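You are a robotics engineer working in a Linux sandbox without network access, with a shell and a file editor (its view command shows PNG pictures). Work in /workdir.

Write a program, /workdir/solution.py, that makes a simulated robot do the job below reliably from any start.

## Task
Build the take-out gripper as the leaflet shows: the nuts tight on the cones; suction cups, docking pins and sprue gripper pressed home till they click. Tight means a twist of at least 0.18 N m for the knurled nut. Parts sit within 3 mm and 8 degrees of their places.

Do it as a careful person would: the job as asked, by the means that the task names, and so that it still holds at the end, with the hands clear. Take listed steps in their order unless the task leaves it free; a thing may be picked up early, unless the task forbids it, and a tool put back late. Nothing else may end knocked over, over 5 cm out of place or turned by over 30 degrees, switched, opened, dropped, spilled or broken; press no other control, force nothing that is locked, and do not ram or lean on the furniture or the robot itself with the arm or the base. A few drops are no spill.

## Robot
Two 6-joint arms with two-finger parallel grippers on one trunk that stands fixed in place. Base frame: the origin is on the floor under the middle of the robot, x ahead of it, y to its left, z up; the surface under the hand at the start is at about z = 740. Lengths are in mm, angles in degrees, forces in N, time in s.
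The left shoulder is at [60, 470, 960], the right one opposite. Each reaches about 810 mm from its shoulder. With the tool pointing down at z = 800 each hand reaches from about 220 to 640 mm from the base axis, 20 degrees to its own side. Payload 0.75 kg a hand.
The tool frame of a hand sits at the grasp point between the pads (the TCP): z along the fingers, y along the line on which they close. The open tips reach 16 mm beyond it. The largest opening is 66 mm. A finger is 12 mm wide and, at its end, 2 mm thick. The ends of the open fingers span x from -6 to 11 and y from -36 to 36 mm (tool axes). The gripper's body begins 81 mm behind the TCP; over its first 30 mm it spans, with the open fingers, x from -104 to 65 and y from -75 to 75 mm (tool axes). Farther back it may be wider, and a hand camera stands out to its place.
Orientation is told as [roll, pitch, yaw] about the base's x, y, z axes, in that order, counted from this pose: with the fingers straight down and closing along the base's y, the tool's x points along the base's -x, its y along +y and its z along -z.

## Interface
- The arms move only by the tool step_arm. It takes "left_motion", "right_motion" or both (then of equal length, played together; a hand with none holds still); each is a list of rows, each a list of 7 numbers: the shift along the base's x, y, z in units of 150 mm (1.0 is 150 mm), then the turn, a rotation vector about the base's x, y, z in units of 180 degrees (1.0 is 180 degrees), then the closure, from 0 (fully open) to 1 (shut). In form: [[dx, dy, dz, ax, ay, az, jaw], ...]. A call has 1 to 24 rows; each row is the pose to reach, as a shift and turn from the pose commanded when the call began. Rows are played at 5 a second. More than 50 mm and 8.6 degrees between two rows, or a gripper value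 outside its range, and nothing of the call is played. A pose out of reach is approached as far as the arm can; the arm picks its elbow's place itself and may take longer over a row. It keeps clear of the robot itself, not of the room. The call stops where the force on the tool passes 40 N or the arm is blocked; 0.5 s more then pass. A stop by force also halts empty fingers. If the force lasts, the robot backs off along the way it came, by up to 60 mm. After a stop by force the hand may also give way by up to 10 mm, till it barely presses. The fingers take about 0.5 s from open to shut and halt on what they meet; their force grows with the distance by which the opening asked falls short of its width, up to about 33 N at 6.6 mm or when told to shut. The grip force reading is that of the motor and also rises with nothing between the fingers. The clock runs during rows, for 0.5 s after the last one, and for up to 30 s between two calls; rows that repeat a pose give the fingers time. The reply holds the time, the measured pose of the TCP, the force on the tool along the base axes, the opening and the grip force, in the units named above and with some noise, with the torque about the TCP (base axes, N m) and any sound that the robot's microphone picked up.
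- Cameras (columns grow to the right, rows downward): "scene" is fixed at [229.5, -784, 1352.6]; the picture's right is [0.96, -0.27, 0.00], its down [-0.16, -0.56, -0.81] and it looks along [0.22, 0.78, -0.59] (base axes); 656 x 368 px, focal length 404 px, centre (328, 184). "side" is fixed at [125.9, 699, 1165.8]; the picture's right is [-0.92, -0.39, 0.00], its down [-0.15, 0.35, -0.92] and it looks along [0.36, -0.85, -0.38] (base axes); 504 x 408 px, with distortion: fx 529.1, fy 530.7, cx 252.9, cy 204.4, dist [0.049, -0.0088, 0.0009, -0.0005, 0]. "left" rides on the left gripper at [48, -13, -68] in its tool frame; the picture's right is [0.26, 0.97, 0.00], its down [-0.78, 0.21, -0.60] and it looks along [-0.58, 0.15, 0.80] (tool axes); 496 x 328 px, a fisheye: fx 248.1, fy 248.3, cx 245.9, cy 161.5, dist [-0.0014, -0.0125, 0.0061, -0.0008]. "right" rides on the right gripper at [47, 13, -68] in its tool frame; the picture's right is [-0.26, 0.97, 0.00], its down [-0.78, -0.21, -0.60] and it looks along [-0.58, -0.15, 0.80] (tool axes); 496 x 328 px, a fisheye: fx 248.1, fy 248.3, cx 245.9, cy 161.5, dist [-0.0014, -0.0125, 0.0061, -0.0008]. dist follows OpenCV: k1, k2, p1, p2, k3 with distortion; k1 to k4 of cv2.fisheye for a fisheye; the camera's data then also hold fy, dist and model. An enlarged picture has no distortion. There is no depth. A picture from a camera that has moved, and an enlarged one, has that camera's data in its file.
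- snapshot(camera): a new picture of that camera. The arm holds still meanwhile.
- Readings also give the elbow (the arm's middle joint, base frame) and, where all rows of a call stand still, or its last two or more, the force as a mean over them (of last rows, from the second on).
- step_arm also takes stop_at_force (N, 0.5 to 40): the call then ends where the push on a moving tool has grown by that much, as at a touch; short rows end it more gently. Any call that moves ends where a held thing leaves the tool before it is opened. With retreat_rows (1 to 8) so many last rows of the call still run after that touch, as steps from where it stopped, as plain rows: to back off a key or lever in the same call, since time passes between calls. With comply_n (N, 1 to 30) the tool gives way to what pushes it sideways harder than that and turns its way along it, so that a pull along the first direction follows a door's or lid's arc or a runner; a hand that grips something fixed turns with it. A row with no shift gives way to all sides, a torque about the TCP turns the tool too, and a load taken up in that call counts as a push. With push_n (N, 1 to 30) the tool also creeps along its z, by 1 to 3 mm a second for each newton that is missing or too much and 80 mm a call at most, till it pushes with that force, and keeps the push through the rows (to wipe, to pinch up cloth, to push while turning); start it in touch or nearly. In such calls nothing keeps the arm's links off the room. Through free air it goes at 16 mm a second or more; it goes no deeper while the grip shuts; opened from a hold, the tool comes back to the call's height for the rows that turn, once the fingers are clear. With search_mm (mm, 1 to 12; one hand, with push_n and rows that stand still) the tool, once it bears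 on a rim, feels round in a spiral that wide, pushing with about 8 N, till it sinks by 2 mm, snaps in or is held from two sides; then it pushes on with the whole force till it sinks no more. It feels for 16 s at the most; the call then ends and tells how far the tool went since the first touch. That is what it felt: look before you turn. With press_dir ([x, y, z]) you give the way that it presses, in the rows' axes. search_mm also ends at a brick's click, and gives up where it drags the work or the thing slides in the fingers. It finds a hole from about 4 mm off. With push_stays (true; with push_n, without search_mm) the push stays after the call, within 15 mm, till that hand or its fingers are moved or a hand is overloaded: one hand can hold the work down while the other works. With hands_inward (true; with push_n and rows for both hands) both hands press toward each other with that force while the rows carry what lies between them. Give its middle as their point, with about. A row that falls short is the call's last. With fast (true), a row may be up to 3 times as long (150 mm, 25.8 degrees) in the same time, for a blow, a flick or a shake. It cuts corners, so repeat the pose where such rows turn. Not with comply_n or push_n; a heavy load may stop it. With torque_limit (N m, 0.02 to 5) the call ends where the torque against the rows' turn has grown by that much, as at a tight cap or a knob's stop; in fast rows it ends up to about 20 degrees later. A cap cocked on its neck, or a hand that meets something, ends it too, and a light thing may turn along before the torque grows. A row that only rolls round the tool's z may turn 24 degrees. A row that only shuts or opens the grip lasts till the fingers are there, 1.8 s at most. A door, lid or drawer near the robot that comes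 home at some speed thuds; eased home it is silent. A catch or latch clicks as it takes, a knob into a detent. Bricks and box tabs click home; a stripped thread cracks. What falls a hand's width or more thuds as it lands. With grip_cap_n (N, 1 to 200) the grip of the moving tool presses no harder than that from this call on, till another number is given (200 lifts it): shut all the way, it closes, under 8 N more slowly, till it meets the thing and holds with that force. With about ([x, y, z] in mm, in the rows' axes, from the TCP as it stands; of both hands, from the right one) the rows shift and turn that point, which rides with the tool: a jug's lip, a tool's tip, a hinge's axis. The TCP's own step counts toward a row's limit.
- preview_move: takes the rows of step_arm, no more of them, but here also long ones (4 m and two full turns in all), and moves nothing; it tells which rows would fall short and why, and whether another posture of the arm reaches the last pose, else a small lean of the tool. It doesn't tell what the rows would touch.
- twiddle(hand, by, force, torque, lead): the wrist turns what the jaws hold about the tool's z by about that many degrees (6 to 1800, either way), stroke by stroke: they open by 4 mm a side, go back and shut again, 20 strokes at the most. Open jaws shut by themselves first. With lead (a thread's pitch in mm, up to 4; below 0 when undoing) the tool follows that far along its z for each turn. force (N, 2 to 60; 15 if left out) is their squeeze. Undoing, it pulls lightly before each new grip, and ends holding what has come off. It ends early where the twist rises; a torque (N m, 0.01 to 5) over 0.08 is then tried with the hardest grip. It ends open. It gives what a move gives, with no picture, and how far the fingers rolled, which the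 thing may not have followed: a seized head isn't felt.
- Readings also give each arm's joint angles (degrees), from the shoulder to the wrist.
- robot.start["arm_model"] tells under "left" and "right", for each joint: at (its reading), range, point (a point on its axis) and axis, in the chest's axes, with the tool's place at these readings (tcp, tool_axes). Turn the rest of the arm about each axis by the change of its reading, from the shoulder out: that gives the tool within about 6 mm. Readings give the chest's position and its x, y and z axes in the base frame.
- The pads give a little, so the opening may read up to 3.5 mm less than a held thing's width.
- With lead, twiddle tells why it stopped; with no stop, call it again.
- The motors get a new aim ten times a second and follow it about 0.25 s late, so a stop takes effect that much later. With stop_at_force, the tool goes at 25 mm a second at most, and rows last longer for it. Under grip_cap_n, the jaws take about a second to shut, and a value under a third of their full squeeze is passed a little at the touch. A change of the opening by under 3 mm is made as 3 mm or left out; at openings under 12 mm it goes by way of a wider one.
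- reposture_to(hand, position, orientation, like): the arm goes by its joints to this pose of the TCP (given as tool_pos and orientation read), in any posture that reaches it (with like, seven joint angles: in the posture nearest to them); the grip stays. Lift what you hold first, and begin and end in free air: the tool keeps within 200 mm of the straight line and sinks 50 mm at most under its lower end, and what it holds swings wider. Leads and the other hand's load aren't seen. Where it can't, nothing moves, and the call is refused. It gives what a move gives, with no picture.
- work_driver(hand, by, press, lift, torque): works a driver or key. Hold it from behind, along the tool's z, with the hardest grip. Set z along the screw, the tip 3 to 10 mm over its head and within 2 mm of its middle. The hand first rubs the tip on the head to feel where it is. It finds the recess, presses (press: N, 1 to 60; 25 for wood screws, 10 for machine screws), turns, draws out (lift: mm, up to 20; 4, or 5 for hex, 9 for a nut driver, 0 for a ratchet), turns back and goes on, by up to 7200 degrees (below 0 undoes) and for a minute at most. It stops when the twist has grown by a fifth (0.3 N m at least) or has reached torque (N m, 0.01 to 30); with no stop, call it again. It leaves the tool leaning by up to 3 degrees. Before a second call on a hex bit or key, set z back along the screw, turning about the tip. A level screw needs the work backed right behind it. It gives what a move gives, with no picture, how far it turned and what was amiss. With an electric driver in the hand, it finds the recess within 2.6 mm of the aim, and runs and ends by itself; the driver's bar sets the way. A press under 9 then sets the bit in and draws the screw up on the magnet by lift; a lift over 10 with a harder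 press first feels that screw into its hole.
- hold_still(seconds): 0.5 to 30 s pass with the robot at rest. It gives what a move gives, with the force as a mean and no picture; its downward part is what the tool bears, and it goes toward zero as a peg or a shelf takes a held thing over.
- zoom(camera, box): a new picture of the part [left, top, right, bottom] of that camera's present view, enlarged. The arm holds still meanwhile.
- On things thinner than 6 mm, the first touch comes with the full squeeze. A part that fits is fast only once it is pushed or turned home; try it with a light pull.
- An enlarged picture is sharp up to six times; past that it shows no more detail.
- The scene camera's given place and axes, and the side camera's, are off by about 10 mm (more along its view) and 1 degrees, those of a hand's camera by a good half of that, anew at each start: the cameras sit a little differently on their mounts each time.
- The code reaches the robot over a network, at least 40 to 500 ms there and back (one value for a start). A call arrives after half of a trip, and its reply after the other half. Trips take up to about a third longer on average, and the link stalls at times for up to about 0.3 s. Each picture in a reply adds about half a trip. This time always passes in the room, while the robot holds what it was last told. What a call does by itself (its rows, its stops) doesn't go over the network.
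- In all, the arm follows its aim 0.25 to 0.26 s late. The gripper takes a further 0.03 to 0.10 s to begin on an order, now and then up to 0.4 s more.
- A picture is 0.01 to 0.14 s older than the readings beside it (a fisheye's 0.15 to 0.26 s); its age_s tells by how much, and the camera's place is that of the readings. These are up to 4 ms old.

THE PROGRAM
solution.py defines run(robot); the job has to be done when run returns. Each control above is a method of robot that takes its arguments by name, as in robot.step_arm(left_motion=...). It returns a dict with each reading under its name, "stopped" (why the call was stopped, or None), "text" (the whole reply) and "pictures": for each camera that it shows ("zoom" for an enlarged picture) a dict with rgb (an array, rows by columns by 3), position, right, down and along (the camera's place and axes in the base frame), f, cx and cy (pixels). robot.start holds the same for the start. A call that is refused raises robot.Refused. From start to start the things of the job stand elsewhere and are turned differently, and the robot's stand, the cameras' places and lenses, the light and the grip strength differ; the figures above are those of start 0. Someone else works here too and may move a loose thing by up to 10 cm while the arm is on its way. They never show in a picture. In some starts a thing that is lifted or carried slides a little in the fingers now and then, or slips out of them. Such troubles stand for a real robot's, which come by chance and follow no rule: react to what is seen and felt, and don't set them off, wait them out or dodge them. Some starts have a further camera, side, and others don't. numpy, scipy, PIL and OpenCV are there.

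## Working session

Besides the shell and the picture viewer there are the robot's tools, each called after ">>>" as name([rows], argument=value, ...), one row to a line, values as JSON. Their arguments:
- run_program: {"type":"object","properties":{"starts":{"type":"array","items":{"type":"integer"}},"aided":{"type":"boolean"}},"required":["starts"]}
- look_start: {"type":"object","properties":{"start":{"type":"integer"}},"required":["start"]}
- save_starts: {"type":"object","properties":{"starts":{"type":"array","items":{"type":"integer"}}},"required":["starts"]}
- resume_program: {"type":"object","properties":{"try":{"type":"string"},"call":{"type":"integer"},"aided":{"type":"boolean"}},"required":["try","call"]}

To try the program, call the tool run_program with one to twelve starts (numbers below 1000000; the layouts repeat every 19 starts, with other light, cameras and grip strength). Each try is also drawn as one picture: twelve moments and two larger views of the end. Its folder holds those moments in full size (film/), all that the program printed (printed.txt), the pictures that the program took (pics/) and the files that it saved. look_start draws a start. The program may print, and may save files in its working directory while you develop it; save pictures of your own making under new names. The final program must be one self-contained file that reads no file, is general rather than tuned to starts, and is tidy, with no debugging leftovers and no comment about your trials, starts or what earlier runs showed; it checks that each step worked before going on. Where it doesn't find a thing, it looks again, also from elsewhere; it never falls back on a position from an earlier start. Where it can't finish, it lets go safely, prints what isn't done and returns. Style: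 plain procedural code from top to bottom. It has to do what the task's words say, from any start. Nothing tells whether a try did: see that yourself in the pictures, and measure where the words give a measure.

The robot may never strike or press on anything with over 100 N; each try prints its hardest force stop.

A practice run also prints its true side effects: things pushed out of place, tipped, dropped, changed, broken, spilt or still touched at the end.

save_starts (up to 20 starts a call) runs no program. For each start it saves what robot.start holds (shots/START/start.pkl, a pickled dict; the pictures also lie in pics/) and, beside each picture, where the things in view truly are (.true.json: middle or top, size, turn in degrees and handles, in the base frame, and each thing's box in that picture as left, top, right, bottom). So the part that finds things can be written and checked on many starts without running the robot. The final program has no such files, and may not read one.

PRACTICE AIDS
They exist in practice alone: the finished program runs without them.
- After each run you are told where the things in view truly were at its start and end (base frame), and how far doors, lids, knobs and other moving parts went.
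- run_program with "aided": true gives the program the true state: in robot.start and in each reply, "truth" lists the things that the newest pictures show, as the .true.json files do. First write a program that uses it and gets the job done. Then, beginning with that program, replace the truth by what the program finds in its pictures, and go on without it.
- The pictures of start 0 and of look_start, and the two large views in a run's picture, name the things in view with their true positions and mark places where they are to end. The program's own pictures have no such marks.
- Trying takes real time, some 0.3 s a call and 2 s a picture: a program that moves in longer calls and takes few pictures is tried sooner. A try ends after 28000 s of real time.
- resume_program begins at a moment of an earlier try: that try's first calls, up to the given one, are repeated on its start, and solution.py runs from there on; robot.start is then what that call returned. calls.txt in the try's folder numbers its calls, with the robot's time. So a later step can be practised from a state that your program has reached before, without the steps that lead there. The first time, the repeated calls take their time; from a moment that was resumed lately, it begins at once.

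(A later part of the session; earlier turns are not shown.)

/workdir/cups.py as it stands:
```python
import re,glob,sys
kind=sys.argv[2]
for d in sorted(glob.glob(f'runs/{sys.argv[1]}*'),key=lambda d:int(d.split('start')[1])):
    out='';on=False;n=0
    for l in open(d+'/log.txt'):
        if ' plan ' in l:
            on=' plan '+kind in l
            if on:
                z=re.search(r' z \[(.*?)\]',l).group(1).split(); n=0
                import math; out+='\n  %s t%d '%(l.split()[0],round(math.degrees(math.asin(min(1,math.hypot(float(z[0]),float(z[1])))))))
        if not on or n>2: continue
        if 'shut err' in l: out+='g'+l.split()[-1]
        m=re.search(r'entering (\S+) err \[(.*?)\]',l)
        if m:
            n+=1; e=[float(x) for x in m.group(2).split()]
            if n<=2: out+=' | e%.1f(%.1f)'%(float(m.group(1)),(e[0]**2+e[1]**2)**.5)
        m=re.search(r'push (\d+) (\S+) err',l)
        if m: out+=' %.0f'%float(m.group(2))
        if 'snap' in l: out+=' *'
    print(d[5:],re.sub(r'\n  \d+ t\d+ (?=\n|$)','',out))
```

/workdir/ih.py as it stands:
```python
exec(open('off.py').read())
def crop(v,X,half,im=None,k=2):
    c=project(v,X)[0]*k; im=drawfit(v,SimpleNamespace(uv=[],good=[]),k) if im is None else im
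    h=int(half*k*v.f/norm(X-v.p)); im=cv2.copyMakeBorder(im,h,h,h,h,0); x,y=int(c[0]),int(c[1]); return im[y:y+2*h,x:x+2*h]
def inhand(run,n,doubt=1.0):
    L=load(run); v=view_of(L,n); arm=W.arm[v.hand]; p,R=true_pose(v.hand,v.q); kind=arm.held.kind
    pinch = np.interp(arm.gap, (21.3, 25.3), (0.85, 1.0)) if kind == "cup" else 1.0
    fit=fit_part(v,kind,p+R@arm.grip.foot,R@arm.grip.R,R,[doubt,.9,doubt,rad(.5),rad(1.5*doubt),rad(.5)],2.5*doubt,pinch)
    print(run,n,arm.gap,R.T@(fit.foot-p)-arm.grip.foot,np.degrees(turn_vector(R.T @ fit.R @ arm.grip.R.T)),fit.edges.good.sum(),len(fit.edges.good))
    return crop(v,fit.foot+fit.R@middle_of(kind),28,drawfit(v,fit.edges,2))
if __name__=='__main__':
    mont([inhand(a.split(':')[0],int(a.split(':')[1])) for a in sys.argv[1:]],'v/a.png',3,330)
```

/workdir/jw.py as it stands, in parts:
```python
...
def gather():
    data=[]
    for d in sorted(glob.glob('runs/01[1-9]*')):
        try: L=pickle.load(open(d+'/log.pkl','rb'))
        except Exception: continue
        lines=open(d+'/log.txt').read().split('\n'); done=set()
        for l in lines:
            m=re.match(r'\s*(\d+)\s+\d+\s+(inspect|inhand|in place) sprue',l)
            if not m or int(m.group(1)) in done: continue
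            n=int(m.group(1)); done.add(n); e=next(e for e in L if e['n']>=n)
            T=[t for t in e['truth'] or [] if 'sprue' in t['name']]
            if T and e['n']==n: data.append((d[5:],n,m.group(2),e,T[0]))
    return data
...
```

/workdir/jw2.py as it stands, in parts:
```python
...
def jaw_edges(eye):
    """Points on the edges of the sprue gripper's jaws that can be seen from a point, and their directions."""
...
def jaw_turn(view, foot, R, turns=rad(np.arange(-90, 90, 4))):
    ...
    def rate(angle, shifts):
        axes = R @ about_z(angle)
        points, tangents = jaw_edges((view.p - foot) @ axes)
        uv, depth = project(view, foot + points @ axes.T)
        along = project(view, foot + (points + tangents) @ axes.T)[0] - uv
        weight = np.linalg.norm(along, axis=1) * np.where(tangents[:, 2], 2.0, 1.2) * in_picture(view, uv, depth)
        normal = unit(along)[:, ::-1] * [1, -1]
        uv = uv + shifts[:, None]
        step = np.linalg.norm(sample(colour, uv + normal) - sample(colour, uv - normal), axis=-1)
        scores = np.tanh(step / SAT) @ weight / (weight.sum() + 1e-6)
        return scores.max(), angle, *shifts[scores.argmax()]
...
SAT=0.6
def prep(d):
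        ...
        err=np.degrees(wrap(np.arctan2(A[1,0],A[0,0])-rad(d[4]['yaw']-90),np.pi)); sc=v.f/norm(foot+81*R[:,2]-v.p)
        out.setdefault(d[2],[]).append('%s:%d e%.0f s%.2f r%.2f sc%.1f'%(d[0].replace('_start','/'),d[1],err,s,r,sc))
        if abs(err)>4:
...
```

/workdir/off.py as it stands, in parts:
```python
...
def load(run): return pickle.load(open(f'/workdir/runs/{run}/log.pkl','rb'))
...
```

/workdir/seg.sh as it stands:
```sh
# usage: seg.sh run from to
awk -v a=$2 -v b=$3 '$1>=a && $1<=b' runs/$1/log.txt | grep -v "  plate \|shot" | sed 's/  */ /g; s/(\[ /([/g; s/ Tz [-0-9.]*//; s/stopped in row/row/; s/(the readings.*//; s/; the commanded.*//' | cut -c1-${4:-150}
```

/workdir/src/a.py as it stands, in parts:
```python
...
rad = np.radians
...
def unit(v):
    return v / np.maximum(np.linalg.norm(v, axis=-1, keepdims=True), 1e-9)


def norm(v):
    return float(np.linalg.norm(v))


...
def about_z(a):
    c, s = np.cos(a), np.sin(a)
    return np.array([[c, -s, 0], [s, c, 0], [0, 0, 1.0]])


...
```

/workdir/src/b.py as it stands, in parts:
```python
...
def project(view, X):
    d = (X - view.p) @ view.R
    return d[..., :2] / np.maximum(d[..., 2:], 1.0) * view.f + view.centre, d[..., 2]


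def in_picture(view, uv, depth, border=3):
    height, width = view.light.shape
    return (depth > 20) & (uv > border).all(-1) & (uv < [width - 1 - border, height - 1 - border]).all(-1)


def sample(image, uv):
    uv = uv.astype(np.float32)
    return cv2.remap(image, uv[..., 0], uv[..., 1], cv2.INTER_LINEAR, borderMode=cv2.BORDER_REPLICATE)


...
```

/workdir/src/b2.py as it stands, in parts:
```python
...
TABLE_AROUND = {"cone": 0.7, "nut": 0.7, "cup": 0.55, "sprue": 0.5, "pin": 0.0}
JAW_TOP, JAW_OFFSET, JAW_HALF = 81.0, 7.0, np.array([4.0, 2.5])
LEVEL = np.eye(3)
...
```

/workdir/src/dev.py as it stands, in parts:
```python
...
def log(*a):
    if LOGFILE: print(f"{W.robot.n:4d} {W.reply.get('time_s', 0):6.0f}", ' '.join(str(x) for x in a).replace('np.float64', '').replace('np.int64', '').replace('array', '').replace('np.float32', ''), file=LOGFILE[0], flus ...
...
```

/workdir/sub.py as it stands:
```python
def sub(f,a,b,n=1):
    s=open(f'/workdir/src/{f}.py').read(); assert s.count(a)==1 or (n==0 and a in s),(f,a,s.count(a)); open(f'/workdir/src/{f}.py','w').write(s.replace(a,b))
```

View /workdir/v/a.png

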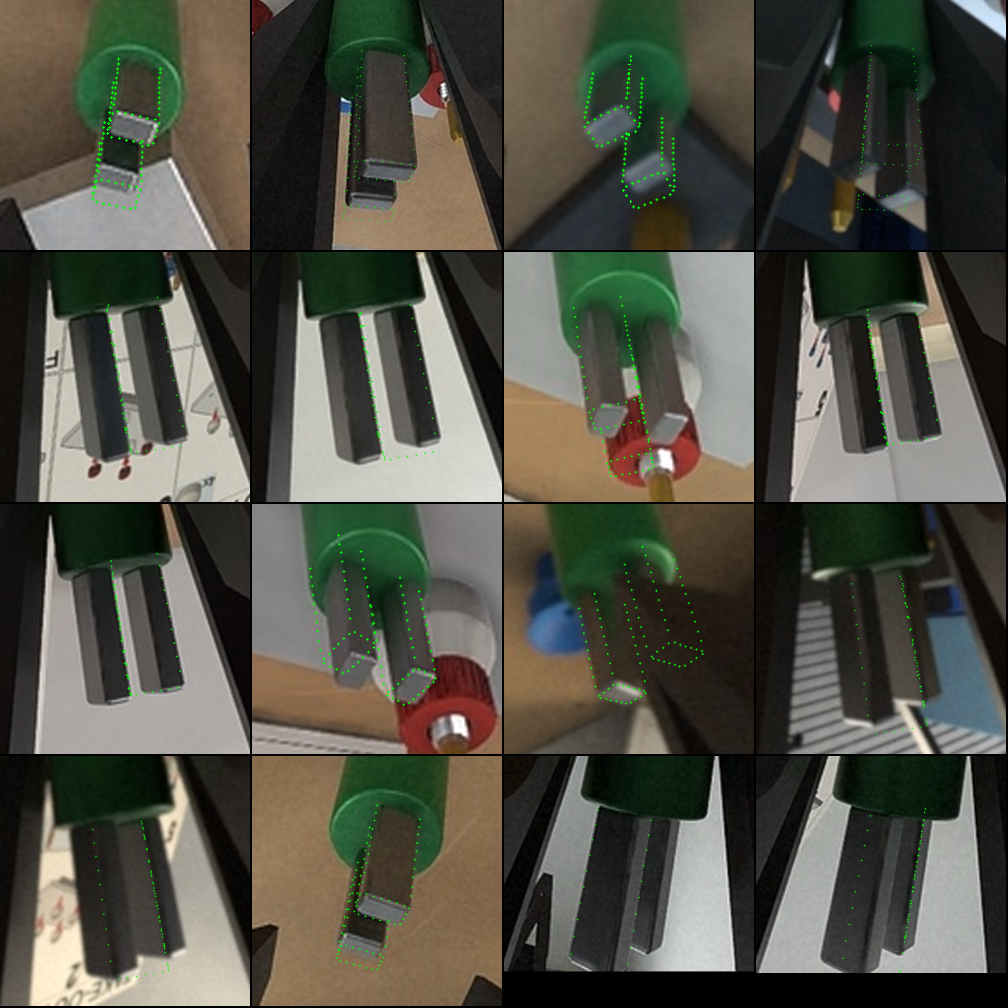

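```bash
cd /workdir; cat > jw3.py <<'EOF'
exec(open('jw2.py').read().split("if __name__==")[0])
from scipy.optimize import minimize
D=pickle.load(open('jw.pkl','rb')); P=[]
for d in D:
    p=prep(d)
    if p is None: continue
    v,foot,R=p; a=rad(d[4]['yaw']-90)-np.arctan2(R[1,0],R[0,0])
    P.append((d[2],SimpleNamespace(p=v.p,R=v.R,f=v.f,centre=v.centre,light=v.light),cv2.GaussianBlur(np.log(v.rgb + 15), (0, 0), 0.8),foot,R@about_z(a)))
def sc(view,colour,foot,axes):
    scale=view.f/norm(foot+81*axes[:,2]-view.p); h=round(2*scale); line=np.arange(-h,h+.1,.7); shifts=np.stack(np.meshgrid(line,line),-1).reshape(-1,2)
    points, tangents = jaw_edges((view.p - foot) @ axes)
    uv, depth = project(view, foot + points @ axes.T)
    along = project(view, foot + (points + tangents) @ axes.T)[0] - uv
    weight = np.linalg.norm(along, axis=1) * np.where(tangents[:, 2], 2.0, 1.2) * in_picture(view, uv, depth)
    normal = unit(along)[:, ::-1] * [1, -1]
    uv = uv + shifts[:, None]
    step = np.linalg.norm(sample(colour, uv + normal) - sample(colour, uv - normal), axis=-1)
    return (np.tanh(step / SAT) @ weight / (weight.sum() + 1e-6)).max()
def f(x):
    global JAW_OFFSET,JAW_HALF,JAW_TOP
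    JAW_OFFSET,JAW_HALF,JAW_TOP=x[0],np.array(x[1:3]),x[3]
    return -np.mean([sc(*p[1:]) for p in P])
for off in (4.5,5,5.5,6,6.5,7): print(off,[round(f([off,4,hy,81]),3) for hy in (1.5,2,2.5,3)])
x=np.array([5.5,4,2.2,80.5])
r=minimize(f,x,method='Nelder-Mead',options=dict(maxfev=90,initial_simplex=np.vstack([x,x+np.diag([.4,.4,.3,.7])]))); print(np.round(r.x,2).tolist(),r.fun)
EOF
python3 jw3.py
```

```text
4.5 [np.float64(-0.456), np.float64(-0.46), np.float64(-0.455), np.float64(-0.444)]
5 [np.float64(-0.495), np.float64(-0.545), np.float64(-0.517), np.float64(-0.456)]
5.5 [np.float64(-0.51), np.float64(-0.58), np.float64(-0.545), np.float64(-0.464)]
6 [np.float64(-0.474), np.float64(-0.507), np.float64(-0.488), np.float64(-0.448)]
6.5 [np.float64(-0.435), np.float64(-0.445), np.float64(-0.425), np.float64(-0.431)]
7 [np.float64(-0.445), np.float64(-0.456), np.float64(-0.423), np.float64(-0.395)]
[5.48, 3.78, 2.23, 79.8] -0.6082997864245717
```

```bash
cd /workdir; python3 - <<'EOF'
from sub import sub
sub('b2',"JAW_TOP, JAW_OFFSET, JAW_HALF = 81.0, 7.0, np.array([4.0, 2.5])","JAW_TOP, JAW_OFFSET, JAW_HALF = 80.0, 5.5, np.array([3.8, 2.2])")
s=open('jw2.py').read()
s=s.replace("scores = np.tanh(step / SAT) @ weight / (weight.sum() + 1e-6)","scores = np.tanh(step / SAT) @ weight / (weight.sum() + 1e-6) ** POW / (150 * scale) ** (1 - POW)")
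s=s.replace("SAT=0.6","SAT=float(sys.argv[1]) if len(sys.argv)>1 else .6; POW=float(sys.argv[2]) if len(sys.argv)>2 else .5")
s=s.replace("'%s:%d e%.0f s%.2f r%.2f sc%.1f'%(d[0].replace('_start','/'),d[1],err,s,r,sc)","'%.0f(%.0f,%.0f)'%(err,100*s,100*(s-r))")
open('jw2.py','w').write(s)
EOF
python3 jw2.py .6 .5 & python3 jw2.py .3 .5; wait; python3 jw2.py .4 .25
```

```text
inspect 3(52,15) | 1(46,18) | 1(47,17) | 1(45,9) | -0(50,20) | 0(40,9) | 1(44,12) | 1(33,5) | 5(29,2) | 0(36,8) | 1(56,21) | -0(38,8) | 1(35,10) | -0(44,12) | -0(43,13) | 0(35,6) | 0(54,6) | -3(41,13) | 1(52,16) | 0(48,12) | -1(42,16) | -1(46,18) | 45(34,4) | -4(45,6) | -0(35,6) | 1(46,13) | 1(31,5)
inhand 0(56,6) | -0(63,13) | 2(45,12) | 3(50,11) | 2(90,16) | 2(92,17) | -1(86,3) | 2(91,9) | -1(75,15) | 2(66,13) | -2(84,19) | -1(83,20) | 2(78,6) | 4(81,5) | 0(58,16) | 0(55,12) | 1(49,3) | -0(64,13) | -0(67,21) | -0(60,12) | 0(61,11) | 1(71,9) | -1(80,19) | 1(69,8) | 0(61,6) | 3(57,20) | 1(56,18) | -1(54,16) | -0(54,16) | -0(55,16)
in place -1(56,18) | -1(46,7) | -1(57,13) | -0(59,19) | -1(47,13) | -0(60,15) | -0(40,11) | -1(41,7) | -1(48,14) | 1(61,16) | -1(44,8)
0.21332859992980957
inspect 2(69,17) | 1(59,18) | 1(62,18) | 1(64,10) | 0(63,19) | -1(56,8) | 0(58,13) | 2(50,7) | 58(46,1) | 0(55,9) | 0(73,20) | -1(60,10) | 1(53,15) | -1(65,13) | -0(56,12) | 0(51,9) | -2(70,15) | -3(60,18) | 1(65,15) | 1(69,14) | 0(58,17) | 0(62,18) | 44(47,2) | -2(66,8) | -0(50,6) | 1(63,15) | 1(49,8)
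inhand 0(73,6) | 0(79,15) | 2(68,16) | 3(69,10) | 1(102,13) | 2(103,17) | -1(99,2) | 2(100,4) | -1(96,12) | 2(85,14) | -1(97,19) | -1(97,22) | 2(96,7) | 4(95,6) | 0(78,23) | -1(74,18) | -1(66,7) | -0(85,15) | 1(85,22) | -0(79,16) | 1(80,14) | 1(85,9) | -2(97,17) | -3(82,3) | 28(79,7) | 3(72,22) | -0(72,19) | -0(70,16) | 0(70,18) | 0(71,18)
in place -2(69,19) | -0(63,9) | -1(76,17) | -0(79,22) | -1(70,15) | -1(80,17) | -0(61,17) | -1(59,10) | -2(64,17) | 2(80,16) | 4(60,9)
0.18808770179748535
inspect 2(56,16) | 1(44,15) | 1(48,15) | 1(51,9) | 0(48,17) | -1(43,7) | 0(45,11) | 2(36,5) | 5(37,2) | 0(41,8) | 0(63,20) | -1(48,9) | 1(39,12) | -0(53,12) | -1(42,10) | 0(37,6) | -2(59,14) | -3(47,14) | 1(52,13) | 0(59,13) | -1(45,15) | 0(49,17) | 44(37,3) | -4(58,7) | -0(37,4) | 1(51,13) | 1(35,6)
inhand 0(64,5) | -0(71,14) | 2(56,14) | 3(59,10) | 2(102,17) | 2(103,19) | -1(96,3) | 2(98,6) | -1(92,18) | 2(80,18) | -1(94,21) | -1(93,23) | 2(92,7) | 4(93,6) | 0(68,20) | -0(64,16) | 2(57,5) | -0(77,15) | -0(78,23) | -0(72,15) | 1(72,15) | 1(81,9) | -2(93,18) | 1(74,6) | 28(72,9) | 3(61,20) | 1(61,18) | -0(59,15) | 0(59,16) | -0(60,16)
in place -1(58,17) | 0(50,8) | -1(68,16) | -0(70,21) | -1(60,15) | -0(70,16) | -0(49,14) | -1(46,8) | -1(53,14) | 1(72,16) | -1(47,8)
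0.18737316131591797
```

```bash
cd /workdir; python3 cups.py 013 sprue | tr '\n' ' ' | sed 's/013_/\n/g'; python3 cups.py 013 pin | tr '\n' ' '| sed 's/013_/\n/g'; ./seg.sh 013_start4 897 953 170; ./seg.sh 013_start2 840 880 170
```

```text
start0    775 t0 g20.6 | e-1.6(1.1) -5 -11 * -12 -12 
start2    653 t25 g20.5 | e-2.3(0.2) -6 -10 * -12 -12 
start3    868 t21 g20.5 | e-0.3(0.4) -1 -2 -11 * -13 -13 
start4    779 t0 g20.8 | e2.2(1.3) 0 -0 -0 -0 -1 | e-3.4(0.4) -10 -12 * -13 -13 
start5    788 t12 g20.7 | e0.2(1.2) 0 0 -0 -0 -0 | e0.7(1.1) 1 0 0 0 0 
start7    1087 t36 g20.7 | e-3.1(0.7)   1119 t33 g20.7 | e-1.4(0.4) -11 -12 * -13 -14 
start8    719 t0 g20.8 | e0.2(0.6) 0 0 0 0 -1 | e0.1(0.7) 0 0 0 0 -0 
start12  
start14    845 t0 g20.7 | e0.1(1.3) -3 -10 -12 * -13 -13 
start15    1114 t34 g20.5 | e-3.7(0.8) -10 -12 -12 * -12 -13 
start16    781 t34 g20.5 | e1.3(2.0) -1 -6 -11 -11 * -12 
start18    998 t25 g20.7 | e-2.1(0.9) -2 -10 * -14 -14 
start0    922 t0 g14.8 | e-2.3(0.4) -4 -8 * -13 -14   946 t27 g14.8 | e-3.0(0.2) -5 -8 * -14 -14 
start2  
start3    1097 t0 g14.8 | e-1.4(0.6) -4 -8 -9 * -13 -15   1127 t36 g15.0 | e-1.9(0.9) -4 -9 * -12 -13 
start4    982 t0 g14.9 | e1.5(1.3) 0 -0 -0 -0 -1 | e-3.2(0.4) -7 -8 -10 * -14 -16   1029 t18 g14.9 | e-2.1(0.4) -6 -9 * -13 -14 
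start5  
start7  
start8    927 t0 g14.9 | e-2.9(1.0) -4 -7 * -12 -13   958 t8 g14.9 | e-1.6(1.8) -4 -8 -9 * -13 -15 
start12  
start14  
start15  
start16  
start18    1284 t13 g15.0 | e-1.8(1.0) -4 -8 -9 * -13 -19   1319 t8 g14.7 | e-2.1(0.7) -7 -8 * -13 -15  897 1304 in place cup (([-0.1, -0.4, 0.4]), (0.97), (66), (0.92)) ('TRUE', [497.0, -104.0, 849.0], -66.0, 0)
 897 1304 plan cup [357.7 -17.5 740. ] [42. 43.5 46. ] right score -1.7 shift None z [ 0.3 0.1 -0.9] [42. 43.5 46. ]
 899 1308 inspect cup [357.2 -16.6 740. ] (([0. , 0. , 0.3]), (0.91), 2.0, (1.0), (0.93), (0.0)) ('TRUE', [356.0, -15.0, 753.0], 0.0, 0)
 907 1316 down err [1.5 1.9 3.2] F [ 3.2 5.9 -2.8] gap 37.8
 908 1317 shut err [2. 1.4 3.4] F [2.9 4.7 0.3] gap 21.6
 911 1320 inhand cup [11.4 -0. 27.4] (([-0.3, 0.3, -0.6]), ([-0. , -0.4, 0. ]), (0.89), (17))
 913 1322 inhand cup [11.1 0.3 26.8] (([0. , 0.1, -0.2]), ([-0. , -0.2, 0. ]), (0.89), (17))
 920 1329 aimed [0.4 0.3 0.4] [ 0.7 -0.5 19.7]
 921 1331 entering 55.1 err [0.1 0.3 1.4] F [1.2 0.7 9. ] gap 21.6
 922 1333 push 5 55.0 err [0.3 0.4 8.5] F [2.8 3.9 9.3] gap 21.6
 923 1334 push 9 55.0 err [0.3 0.3 8.5] F [-2.2 -2.1 10.2] gap 21.6
 924 1335 push 13 54.9 err [0.3 0.4 8.5] F [ 3.4 2.9 15.9] gap 21.6
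 925 1337 push 17 45.7 err [ 0.1 -1. -0.7] F [ 2.9 4.2 11.8] gap 24.1
 926 1338 push 21 45.7 err [-0.4 -1.3 -0.7] F [10.7 10.2 13.2] gap 25.8
 931 1342 inhand cup [11.2 0.4 26.6] (([-0. , 0.3, -0.7]), ([-0. , -0.5, 0. ]), (1.0), (19))
 934 1345 aimed [-0.1 -0.1 0.2] [0.1 0.3 8.8]
 935 1346 entering 49.8 err [ 0.2 -1. -3.6] F [-5.7 -5.9 0.2] gap 25.8
 936 1347 push 5 46.4 err [ 0.9 -0.2 0.2] F [3.8 2.1 9.8] gap 25.8
 937 1349 push 9 46.2 err [ 0.8 -0.1 0. ] F [-2.9 -4.8 12.7] gap 25.8
 938 1349 !! ['heard: snap'] None
 938 1350 push 13 45.3 err [ 0.6 -0.5 -0.9] F [ 0.3 -2.5 16.1] gap 25.8
 939 1351 push 17 45.2 err [ 0.6 -0.4 -1. ] F [ 5.7 3.3 21.2] gap 25.8
 944 1357 in place cup (([0.3, -0.4, 0.6]), (0.93), (67), (0.9)) ('TRUE', [497.0, -17.0, 849.0], 16.0, 0)
 944 1357 plan cup [ 374.6 -341.3 740. ] [-42. 43.5 46. ] right score -1.0 shift None z [ 0. 0. -1.] [-42. 43.5 46. ]
 946 1360 inspect cup [ 374.9 -340.5 740. ] (([0. , -0. , 0.2]), (0.93), 1.8, (1.0), (0.94), (0.0)) ('TRUE', [376.0, -338.0, 753.0], 142.0, 0)
 952 1366 down err [4.3 0.9 6.3] F [-0.9 0.5 -2.9] gap 37.8
 952 1366 TROUBLE the right fingers met something on their way down
 953 1368 plan cup [ 374.9 -340.5 740. ] [-42. 43.5 46. ] right score -1.0 shift None z [ 0. 0. -1.] [-42. 43.5 46. ]
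 840 1177 plan cup [441.9 -31.5 740. ] [ 42. -43.5 46. ] left score -2.2 shift None z [-0. -0.3 -0.9] [ 42. -43.5 46. ]
 843 1186 inspect cup [441.9 -31.5 740. ] None ('TRUE', [437.0, -31.0, 752.0], -63.0, 74)
 846 1194 inspect cup [440.6 -36.9 740. ] (([-0., 0., -0.]), (0.31), 1.8, (1.0), (0.75), (0.08)) ('TRUE', [436.0, -31.0, 752.0], -57.0, 74)
 854 1206 down err [ 0.3 1.2 -0.4] F [-4.5 5.4 1.8] gap 38.0
 855 1208 shut err [ 0.2 1. -0.5] F [-1.8 2.3 1. ] gap 21.1
 858 1210 inhand cup [ 6.4 -0. 25. ] (([-0.2, 0.1, 0. ]), ([0. , -0.7, -0. ]), (0.15), (3))
 858 1210 inhand cup [ 6.4 -0. 25. ] (([-3.1, 0. , -2.3]), ([-0. , 0.7, 0. ]), (0.32), (6))
 860 1213 inhand cup [ 6.4 -0. 25. ] (([-0.3, 0.1, -0.2]), ([-0., 0., 0.]), (0.15), (3))
 860 1213 inhand cup [ 6.4 -0. 25. ] (([-2.4, 0.2, -1.8]), ([-0. , -0.3, 0. ]), (0.21), (4))
 866 1220 aimed [ 0.7 -0.2 -0.3] [ 0.6 -0.4 13.3]
 867 1222 entering 53.4 err [0.3 0.3 0.5] F [-0.9 1.3 2.7] gap 25.2
 868 1223 push 5 49.1 err [0.6 3.8 3.5] F [0.6 1.5 5.1] gap 25.2
 869 1224 push 9 48.3 err [0.8 4.1 2.7] F [-6.1 7.7 14.3] gap 25.2
 870 1226 push 13 47.8 err [0.7 4.4 2.2] F [-6.2 8.1 18.7] gap 25.2
 871 1227 push 17 46.8 err [0.1 5. 1.2] F [-6.6 7.8 21.3] gap 25.0
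 872 1228 push 21 45.5 err [-1. 5.2 -0.1] F [-6.7 8.1 26. ] gap 25.0
 877 1232 inhand cup [ 6.4 -0. 25. ] (([-3.9, 0. , -1.8]), ([-0. , -0.3, 0. ]), (0.37), (7))
 877 1232 inhand cup [ 6.4 -0. 25. ] (([-4.4, -0. , -1. ]), ([0. , -0.4, -0. ]), (0.37), (7))
 879 1235 aimed [ 0.5 -0.5 -0.3] [ 0.7 -0.6 15.2]
 880 1237 entering 54.0 err [ 0.2 -0. 1.1] F [-0.9 1.2 3.9] gap 25.0
```

```bash
cd /workdir; grep -H "left the tool\|LOST\|thud" runs/01[123]*/log.txt | sed 's/runs\///; s/\/log.txt//; s/  */ /g' | cut -c1-170; echo; for d in runs/01[23]*; do echo -n "${d#runs/}:$(grep -c 'shut err' $d/log.txt) "; done
```

```text
012_start0: 319 608 !! [] stopped in row 12 (right hand): the held thing left the tool; the commanded pose is now the measured one
012_start0: 319 612 TROUBLE the right hand was stopped: stopped in row 12 (right hand): the held thing left the tool; the commanded pose is now the measured one
012_start0: 342 655 !! [] stopped in row 11 (right hand): the held thing left the tool; the commanded pose is now the measured one
012_start0: 342 658 TROUBLE the right hand was stopped: stopped in row 11 (right hand): the held thing left the tool; the commanded pose is now the measured one
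012_start0: 354 679 !! [] stopped in row 9 (right hand): the held thing left the tool; the commanded pose is now the measured one
012_start0: 354 682 TROUBLE the right hand was stopped: stopped in row 9 (right hand): the held thing left the tool; the commanded pose is now the measured one
012_start0: 366 703 !! [] stopped in row 9 (right hand): the held thing left the tool; the commanded pose is now the measured one
012_start0: 366 706 TROUBLE the right hand was stopped: stopped in row 9 (right hand): the held thing left the tool; the commanded pose is now the measured one
012_start0: 378 727 !! [] stopped in row 14 (right hand): the held thing left the tool; the commanded pose is now the measured one
012_start0: 378 730 TROUBLE the right hand was stopped: stopped in row 14 (right hand): the held thing left the tool; the commanded pose is now the measured one
012_start1: 284 434 !! [] stopped in row 14 (left hand): the held thing left the tool; the commanded pose is now the measured one
012_start1: 284 437 TROUBLE the left hand was stopped: stopped in row 14 (left hand): the held thing left the tool; the commanded pose is now the measured one
012_start1: 294 454 !! [] stopped in row 15 (left hand): the held thing left the tool; the commanded pose is now the measured one
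012_start1: 294 459 TROUBLE the left hand was stopped: stopped in row 15 (left hand): the held thing left the tool; the commanded pose is now the measured one
012_start1: 349 540 !! [] stopped in row 11 (left hand): the held thing left the tool; the commanded pose is now the measured one
012_start1: 349 543 TROUBLE the left hand was stopped: stopped in row 11 (left hand): the held thing left the tool; the commanded pose is now the measured one
012_start10: 319 676 !! [] stopped in row 15 (right hand): the held thing left the tool; the commanded pose is now the measured one
012_start10: 319 680 TROUBLE the right hand was stopped: stopped in row 15 (right hand): the held thing left the tool; the commanded pose is now the measured one
012_start10: 387 806 !! [] stopped in row 11 (right hand): the held thing left the tool; the commanded pose is now the measured one
012_start10: 387 810 TROUBLE the right hand was stopped: stopped in row 11 (right hand): the held thing left the tool; the commanded pose is now the measured one
012_start11: 377 563 !! [] stopped in row 13 (right hand): the held thing left the tool; the commanded pose is now the measured one
012_start11: 377 567 TROUBLE the right hand was stopped: stopped in row 13 (right hand): the held thing left the tool; the commanded pose is now the measured one
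012_start11: 390 586 !! [] stopped in row 8 (right hand): the held thing left the tool; the commanded pose is now the measured one
012_start11: 390 588 TROUBLE the right hand was stopped: stopped in row 8 (right hand): the held thing left the tool; the commanded pose is now the measured one
012_start11: 414 622 !! [] stopped in row 8 (right hand): the held thing left the tool; the commanded pose is now the measured one
012_start11: 414 624 TROUBLE the right hand was stopped: stopped in row 8 (right hand): the held thing left the tool; the commanded pose is now the measured one
012_start11: 436 657 !! [] stopped in row 6 (right hand): the held thing left the tool; the commanded pose is now the measured one
012_start11: 436 658 TROUBLE the right hand was stopped: stopped in row 6 (right hand): the held thing left the tool; the commanded pose is now the measured one
012_start11: 448 675 !! [] stopped in row 6 (right hand): the held thing left the tool; the commanded pose is now the measured one
012_start11: 448 677 TROUBLE the right hand was stopped: stopped in row 6 (right hand): the held thing left the tool; the commanded pose is now the measured one
012_start13: 305 479 !! [] stopped in row 7 (right hand): the held thing left the tool; the commanded pose is now the measured one
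012_start13: 305 481 TROUBLE the right hand was stopped: stopped in row 7 (right hand): the held thing left the tool; the commanded pose is now the measured one
012_start13: 316 496 !! [] stopped in row 7 (right hand): the held thing left the tool; the commanded pose is now the measured one
012_start13: 316 498 TROUBLE the right hand was stopped: stopped in row 7 (right hand): the held thing left the tool; the commanded pose is now the measured one
012_start13: 327 513 !! [] stopped in row 15 (right hand): the held thing left the tool; the commanded pose is now the measured one
012_start13: 327 517 TROUBLE the right hand was stopped: stopped in row 15 (right hand): the held thing left the tool; the commanded pose is now the measured one
012_start13: 337 534 !! [] stopped in row 6 (right hand): the held thing left the tool; the commanded pose is now the measured one
012_start13: 337 536 TROUBLE the right hand was stopped: stopped in row 6 (right hand): the held thing left the tool; the commanded pose is now the measured one
012_start13: 347 550 !! [] stopped in row 6 (right hand): the held thing left the tool; the commanded pose is now the measured one
012_start13: 347 552 TROUBLE the right hand was stopped: stopped in row 6 (right hand): the held thing left the tool; the commanded pose is now the measured one
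012_start13: 358 566 !! [] stopped in row 11 (right hand): the held thing left the tool; the commanded pose is now the measured one
012_start13: 358 570 TROUBLE the right hand was stopped: stopped in row 11 (right hand): the held thing left the tool; the commanded pose is now the measured one
012_start13: 370 587 !! [] stopped in row 8 (right hand): the held thing left the tool; the commanded pose is now the measured one
012_start13: 370 590 TROUBLE the right hand was stopped: stopped in row 8 (right hand): the held thing left the tool; the commanded pose is now the measured one
012_start16: 597 1070 !! [] stopped in row 13 (left hand): the held thing left the tool; the commanded pose is now the measured one
012_start16: 597 1074 TROUBLE the left hand was stopped: stopped in row 13 (left hand): the held thing left the tool; the commanded pose is now the measured one
012_start16: 620 1110 !! [] stopped in row 14 (left hand): the held thing left the tool; the commanded pose is now the measured one
012_start16: 620 1114 TROUBLE the left hand was stopped: stopped in row 14 (left hand): the held thing left the tool; the commanded pose is now the measured one
012_start16: 643 1150 !! [] stopped in row 9 (left hand): the held thing left the tool; the commanded pose is now the measured one
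012_start16: 643 1153 TROUBLE the left hand was stopped: stopped in row 9 (left hand): the held thing left the tool; the commanded pose is now the measured one
012_start16: 667 1187 !! [] stopped in row 10 (left hand): the held thing left the tool; the commanded pose is now the measured one
012_start16: 667 1190 TROUBLE the left hand was stopped: stopped in row 10 (left hand): the held thing left the tool; the commanded pose is now the measured one
012_start17: 340 574 !! [] stopped in row 14 (right hand): the held thing left the tool; the commanded pose is now the measured one
012_start17: 340 578 TROUBLE the right hand was stopped: stopped in row 14 (right hand): the held thing left the tool; the commanded pose is now the measured one
012_start17: 364 618 !! [] stopped in row 6 (right hand): the held thing left the tool; the commanded pose is now the measured one
012_start17: 364 620 TROUBLE the right hand was stopped: stopped in row 6 (right hand): the held thing left the tool; the commanded pose is now the measured one
012_start17: 376 639 !! [] stopped in row 6 (right hand): the held thing left the tool; the commanded pose is now the measured one
012_start17: 376 641 TROUBLE the right hand was stopped: stopped in row 6 (right hand): the held thing left the tool; the commanded pose is now the measured one
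012_start17: 386 656 !! [] stopped in row 8 (right hand): the held thing left the tool; the commanded pose is now the measured one
012_start17: 386 658 TROUBLE the right hand was stopped: stopped in row 8 (right hand): the held thing left the tool; the commanded pose is now the measured one
012_start2: 293 422 !! [] stopped in row 13 (left hand): the held thing left the tool; the commanded pose is now the measured one
012_start2: 293 425 TROUBLE the left hand was stopped: stopped in row 13 (left hand): the held thing left the tool; the commanded pose is now the measured one
012_start2: 305 444 !! [] stopped in row 10 (left hand): the held thing left the tool; the commanded pose is now the measured one
012_start2: 305 446 TROUBLE the left hand was stopped: stopped in row 10 (left hand): the held thing left the tool; the commanded pose is now the measured one
012_start2: 316 462 !! [] stopped in row 8 (left hand): the held thing left the tool; the commanded pose is now the measured one
012_start2: 316 465 TROUBLE the left hand was stopped: stopped in row 8 (left hand): the held thing left the tool; the commanded pose is now the measured one
012_start2: 327 480 !! [] stopped in row 15 (left hand): the held thing left the tool; the commanded pose is now the measured one
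012_start2: 327 484 TROUBLE the left hand was stopped: stopped in row 15 (left hand): the held thing left the tool; the commanded pose is now the measured one
012_start2: 340 504 !! [] stopped in row 15 (left hand): the held thing left the tool; the commanded pose is now the measured one
012_start2: 340 507 TROUBLE the left hand was stopped: stopped in row 15 (left hand): the held thing left the tool; the commanded pose is now the measured one
012_start2: 351 526 !! [] stopped in row 11 (left hand): the held thing left the tool; the commanded pose is now the measured one
012_start2: 351 529 TROUBLE the left hand was stopped: stopped in row 11 (left hand): the held thing left the tool; the commanded pose is now the measured one
012_start5: 427 885 !! [] stopped in row 13 (left hand): the held thing left the tool; the commanded pose is now the measured one
012_start5: 427 889 TROUBLE the left hand was stopped: stopped in row 13 (left hand): the held thing left the tool; the commanded pose is now the measured one
012_start5: 440 912 !! [] stopped in row 6 (left hand): the held thing left the tool; the commanded pose is now the measured one
012_start5: 440 915 TROUBLE the left hand was stopped: stopped in row 6 (left hand): the held thing left the tool; the commanded pose is now the measured one
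012_start5: 453 936 !! [] stopped in row 3 (left hand): the held thing left the tool; the commanded pose is now the measured one
012_start5: 453 938 TROUBLE the left hand was stopped: stopped in row 3 (left hand): the held thing left the tool; the commanded pose is now the measured one
012_start5: 464 955 !! [] stopped in row 6 (left hand): the held thing left the tool; the commanded pose is now the measured one
012_start5: 464 958 TROUBLE the left hand was stopped: stopped in row 6 (left hand): the held thing left the tool; the commanded pose is now the measured one
012_start5: 484 989 !! [] stopped in row 6 (left hand): the held thing left the tool; the commanded pose is now the measured one
012_start5: 484 991 TROUBLE the left hand was stopped: stopped in row 6 (left hand): the held thing left the tool; the commanded pose is now the measured one
012_start6: 301 528 !! [] stopped in row 14 (right hand): the held thing left the tool; the commanded pose is now the measured one
012_start6: 301 532 TROUBLE the right hand was stopped: stopped in row 14 (right hand): the held thing left the tool; the commanded pose is now the measured one
012_start6: 314 553 !! [] stopped in row 8 (right hand): the held thing left the tool; the commanded pose is now the measured one
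012_start6: 314 556 TROUBLE the right hand was stopped: stopped in row 8 (right hand): the held thing left the tool; the commanded pose is now the measured one
012_start6: 325 574 !! [] stopped in row 9 (right hand): the held thing left the tool; the commanded pose is now the measured one
012_start6: 325 576 TROUBLE the right hand was stopped: stopped in row 9 (right hand): the held thing left the tool; the commanded pose is now the measured one
012_start6: 336 593 !! [] stopped in row 9 (right hand): the held thing left the tool; the commanded pose is now the measured one
012_start6: 336 596 TROUBLE the right hand was stopped: stopped in row 9 (right hand): the held thing left the tool; the commanded pose is now the measured one
012_start6: 357 627 !! [] stopped in row 12 (right hand): the held thing left the tool; the commanded pose is now the measured one
012_start6: 357 631 TROUBLE the right hand was stopped: stopped in row 12 (right hand): the held thing left the tool; the commanded pose is now the measured one
012_start6: 367 648 !! [] stopped in row 8 (right hand): the held thing left the tool; the commanded pose is now the measured one
012_start6: 367 651 TROUBLE the right hand was stopped: stopped in row 8 (right hand): the held thing left the tool; the commanded pose is now the measured one
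012_start7: 473 868 !! [] stopped in row 15 (left hand): the held thing left the tool; the commanded pose is now the measured one
012_start7: 473 872 TROUBLE the left hand was stopped: stopped in row 15 (left hand): the held thing left the tool; the commanded pose is now the measured one
012_start7: 485 891 !! [] stopped in row 6 (left hand): the held thing left the tool; the commanded pose is now the measured one
012_start7: 485 893 TROUBLE the left hand was stopped: stopped in row 6 (left hand): the held thing left the tool; the commanded pose is now the measured one
012_start7: 497 909 !! [] stopped in row 12 (left hand): the held thing left the tool; the commanded pose is now the measured one
012_start7: 497 913 TROUBLE the left hand was stopped: stopped in row 12 (left hand): the held thing left the tool; the commanded pose is now the measured one
012_start7: 510 933 !! [] stopped in row 8 (left hand): the held thing left the tool; the commanded pose is now the measured one
012_start7: 510 935 TROUBLE the left hand was stopped: stopped in row 8 (left hand): the held thing left the tool; the commanded pose is now the measured one
012_start9: 610 1060 !! [] stopped in row 12 (right hand): the held thing left the tool; the commanded pose is now the measured one
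012_start9: 610 1064 TROUBLE the right hand was stopped: stopped in row 12 (right hand): the held thing left the tool; the commanded pose is now the measured one
012_start9: 621 1080 !! [] stopped in row 8 (right hand): the held thing left the tool; the commanded pose is now the measured one
012_start9: 621 1083 TROUBLE the right hand was stopped: stopped in row 8 (right hand): the held thing left the tool; the commanded pose is now the measured one
012_start9: 641 1108 !! [] stopped in row 5 (right hand): the held thing left the tool; the commanded pose is now the measured one
012_start9: 641 1110 TROUBLE the right hand was stopped: stopped in row 5 (right hand): the held thing left the tool; the commanded pose is now the measured one
012_start9: 653 1125 !! [] stopped in row 7 (right hand): the held thing left the tool; the commanded pose is now the measured one
012_start9: 653 1128 TROUBLE the right hand was stopped: stopped in row 7 (right hand): the held thing left the tool; the commanded pose is now the measured one
012_start9: 672 1156 !! [] stopped in row 13 (right hand): the held thing left the tool; the commanded pose is now the measured one
012_start9: 672 1159 TROUBLE the right hand was stopped: stopped in row 13 (right hand): the held thing left the tool; the commanded pose is now the measured one
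013_start15:1318 2125 !! ['heard: thud, thud, thud, thud'] None

012_start0:8 012_start1:8 012_start10:8 012_start11:9 012_start13:8 012_start16:8 012_start17:9 012_start2:8 012_start5:8 012_start6:8 012_start7:8 012_start9:8 013_start0:15 013_start12:7 013_start14:11 013_start15:14 013_start16:12 013_start18:15 013_start2:14 013_start3:15 013_start4:15 013_start5:15 013_start7:16 013_start8:15 
```

```bash
cd /workdir; ./seg.sh 013_start8 724 802 170 | grep -v push; ./seg.sh 013_start5 795 860 170 | grep -v push;  ./seg.sh 013_start4 786 830 170 | grep -v push
```

```text
 724 1172 inspect sprue [375.8 -99. 740. ] (([-1. , 0.3, -0.2]), (0.77), 1.5, (1.0), (0.54), (0.0)) ('TRUE', [373.0, -102.0, 780.0], -147.0, 0)
 724 1172 jaws -67.5 0.7168447
 733 1189 down err [ 0.9 -1.1 -0.4] F [-3.5 -4.4 0.3] gap 33.6
 734 1190 shut err [ 1.4 -0.6 -0.3] F [-1.6 -0.9 2.1] gap 20.8
 737 1193 inhand sprue [ 4.2 0. 55.6] (([-1.6, 1.3, 0.7]), ([-0.4, -0.4, -0. ]), (0.83), (79))
 739 1196 inhand sprue [ 2.7 1.3 56.3] (([0.2, -0.1, -0.2]), ([0.1, -0.1, -0. ]), (0.88), (75))
 744 1202 aimed [ 0.4 0.3 -0.2] [ 0.4 0.6 12.4]
 745 1203 entering 0.2 err [0.4 0.5 3.4] F [2.1 1.6 9.3] gap 20.8
 755 1214 inhand sprue [ 2.9 1.2 56.1] (([-0.4, -0.6, -0.8]), ([0.8, -0.4, 0. ]), (0.83), (70))
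 760 1220 aimed [ 0.2 -0.1 -0.1] [ 0.3 -0.2 13.2]
 761 1221 entering 0.1 err [0.5 0.5 3.2] F [0.7 0.5 9.3] gap 20.8
 771 1232 inhand sprue [ 2.5 0.6 55.2] (([0.3, 0.1, -0.2]), ([-0. , 0.2, -0. ]), (0.87), (73))
 776 1237 aimed [ 1.9 -0. -0. ] [ 1.5 -0.3 14. ]
 777 1239 entering 0.0 err [ 0.6 -0.6 3. ] F [1.8 1.2 9.3] gap 20.8
 787 1249 inhand sprue [ 2.8 0.7 55. ] (([0.4, 0.2, -0.4]), ([-0.2, 0.4, 0. ]), (0.84), (70))
 792 1255 aimed [-1.4 -0.1 0.1] [-1.7 0.2 12.1]
 793 1256 entering -2.5 err [0.5 0.7 0.5] F [1.2 0.4 0.4] gap 20.8
 796 1259 !! ['heard: snap'] None
 802 1268 in place sprue (([0.3, 0.5, -1.7]), (0.88), (95), (0.59)) ('TRUE', [455.0, -110.0, 818.0], -80.0, 0)
 802 1268 CHECKPOINT sprue
 802 1268 plan cup [ 573.1 -287.9 740. ] [-42. 43.5 46. ] right score -0.0 shift None z [ 0. 0. -1.] [-42. 43.5 46. ]
 795 1560 inspect sprue [ 349.6 -256.7 740. ] (([0.2, 0.1, -0.3]), (0.7), 1.6, (1.0), (0.57), (0.0)) ('TRUE', [352.0, -251.0, 780.0], -70.0, 0)
 795 1560 jaws 21.0 0.6906003
 804 1579 down err [1.5 0.4 0.5] F [-3.4 -1.9 1.2] gap 33.4
 805 1581 shut err [1.8 0.6 0.5] F [-3.3 -2.2 4.9] gap 20.7
 808 1584 inhand sprue [ 7.5 -0. 39.2] (([1.3, -1.2, 0.3]), ([0.2, -1. , -0. ]), (0.87), (78))
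 811 1592 inhand sprue [ 8.8 -1.2 39.4] (([0.2, -0.1, 0.8]), ([0.2, 1.1, -0. ]), (0.91), (80))
 814 1598 aimed [ 0.1 0.2 -0.1] [ 0.3 -0. 12.3]
 815 1599 entering 0.2 err [-0. -1.2 3.3] F [-7.7 -5.3 1.2] gap 20.7
 825 1612 inhand sprue [ 9. -1.4 40.3] (([0.8, 0.4, -1. ]), ([-0.7, 0.9, 0.1]), (0.92), (78))
 832 1623 aimed [0.3 0.1 0.3] [ 0.9 -0.1 15.3]
 833 1625 entering 0.7 err [-1. -0.5 3.4] F [-3.1 -3.5 1. ] gap 20.7
 843 1638 inhand sprue [ 9.8 -1. 39.3] (([-0.7, 0.2, -0.3]), ([-0.3, -1.5, 0.1]), (0.89), (80))
 850 1649 aimed [1.9 0.1 0.3] [ 2.2 -0.2 12.7]
 851 1650 entering -0.1 err [0.8 0.8 2.6] F [-1.2 -0.3 1.7] gap 20.7
 854 1654 !! ['heard: snap'] None
 860 1664 in place sprue (([0.9, 0.5, -1.6]), (0.69), (75), (0.56)) ('TRUE', [455.0, -10.0, 818.0], 88.0, 0)
 860 1664 CHECKPOINT sprue
 860 1664 plan cup [ 493.8 -168.4 740. ] [-42. -43.5 46. ] right score -0.2 shift None z [ 0. 0. -1.] [-42. -43.5 46. ]
 786 1171 inspect sprue [ 471.6 -294.2 740. ] (([-0. , 0. , -0.2]), (0.78), 1.7, (1.0), (0.58), (0.0)) ('TRUE', [472.0, -292.0, 780.0], -98.0, 0)
 786 1171 jaws -7.499999999999999 0.7090334
 794 1184 down err [2.5 1. 2.6] F [-0.1 0.3 -2.3] gap 33.8
 795 1185 shut err [2.8 1.7 3.2] F [ 0.1 0.2 -1. ] gap 20.8
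 798 1188 inhand sprue [ 6.4 -0. 42.1] (([-0.4, 0.3, 0.5]), ([-0. , -0.3, 0. ]), (0.84), (72))
 800 1192 inhand sprue [ 6. 0.3 42.6] (([0.1, -0.1, 0.4]), ([-0. , 0.4, 0. ]), (0.83), (74))
 804 1196 aimed [ 0.1 -0. -0. ] [ 0.5 -0. 16.1]
 805 1197 entering 2.2 err [ 0.7 -1.1 5.3] F [-0.7 -0.8 1.3] gap 20.8
 815 1207 inhand sprue [ 6.1 0.3 43. ] (([0.1, -0.1, -0.3]), ([0.2, 0.3, -0. ]), (0.79), (68))
 820 1213 aimed [ 0. -0.1 0.2] [ 0.3 -0.1 18. ]
 821 1214 entering -3.4 err [-0.4 0.1 -0.5] F [1.2 1.3 1.5] gap 20.8
 824 1217 !! ['heard: snap'] None
 830 1226 in place sprue (([1.2, -0.2, -2.5]), (0.56), (61), (0.6)) ('TRUE', [455.0, -60.0, 818.0], -90.0, 0)
 830 1226 CHECKPOINT sprue
 830 1226 plan cup [ 374.4 -340.9 740. ] [-42. -43.5 46. ] right score -0.0 shift None z [ 0. 0. -1.] [-42. -43.5 46. ]
```

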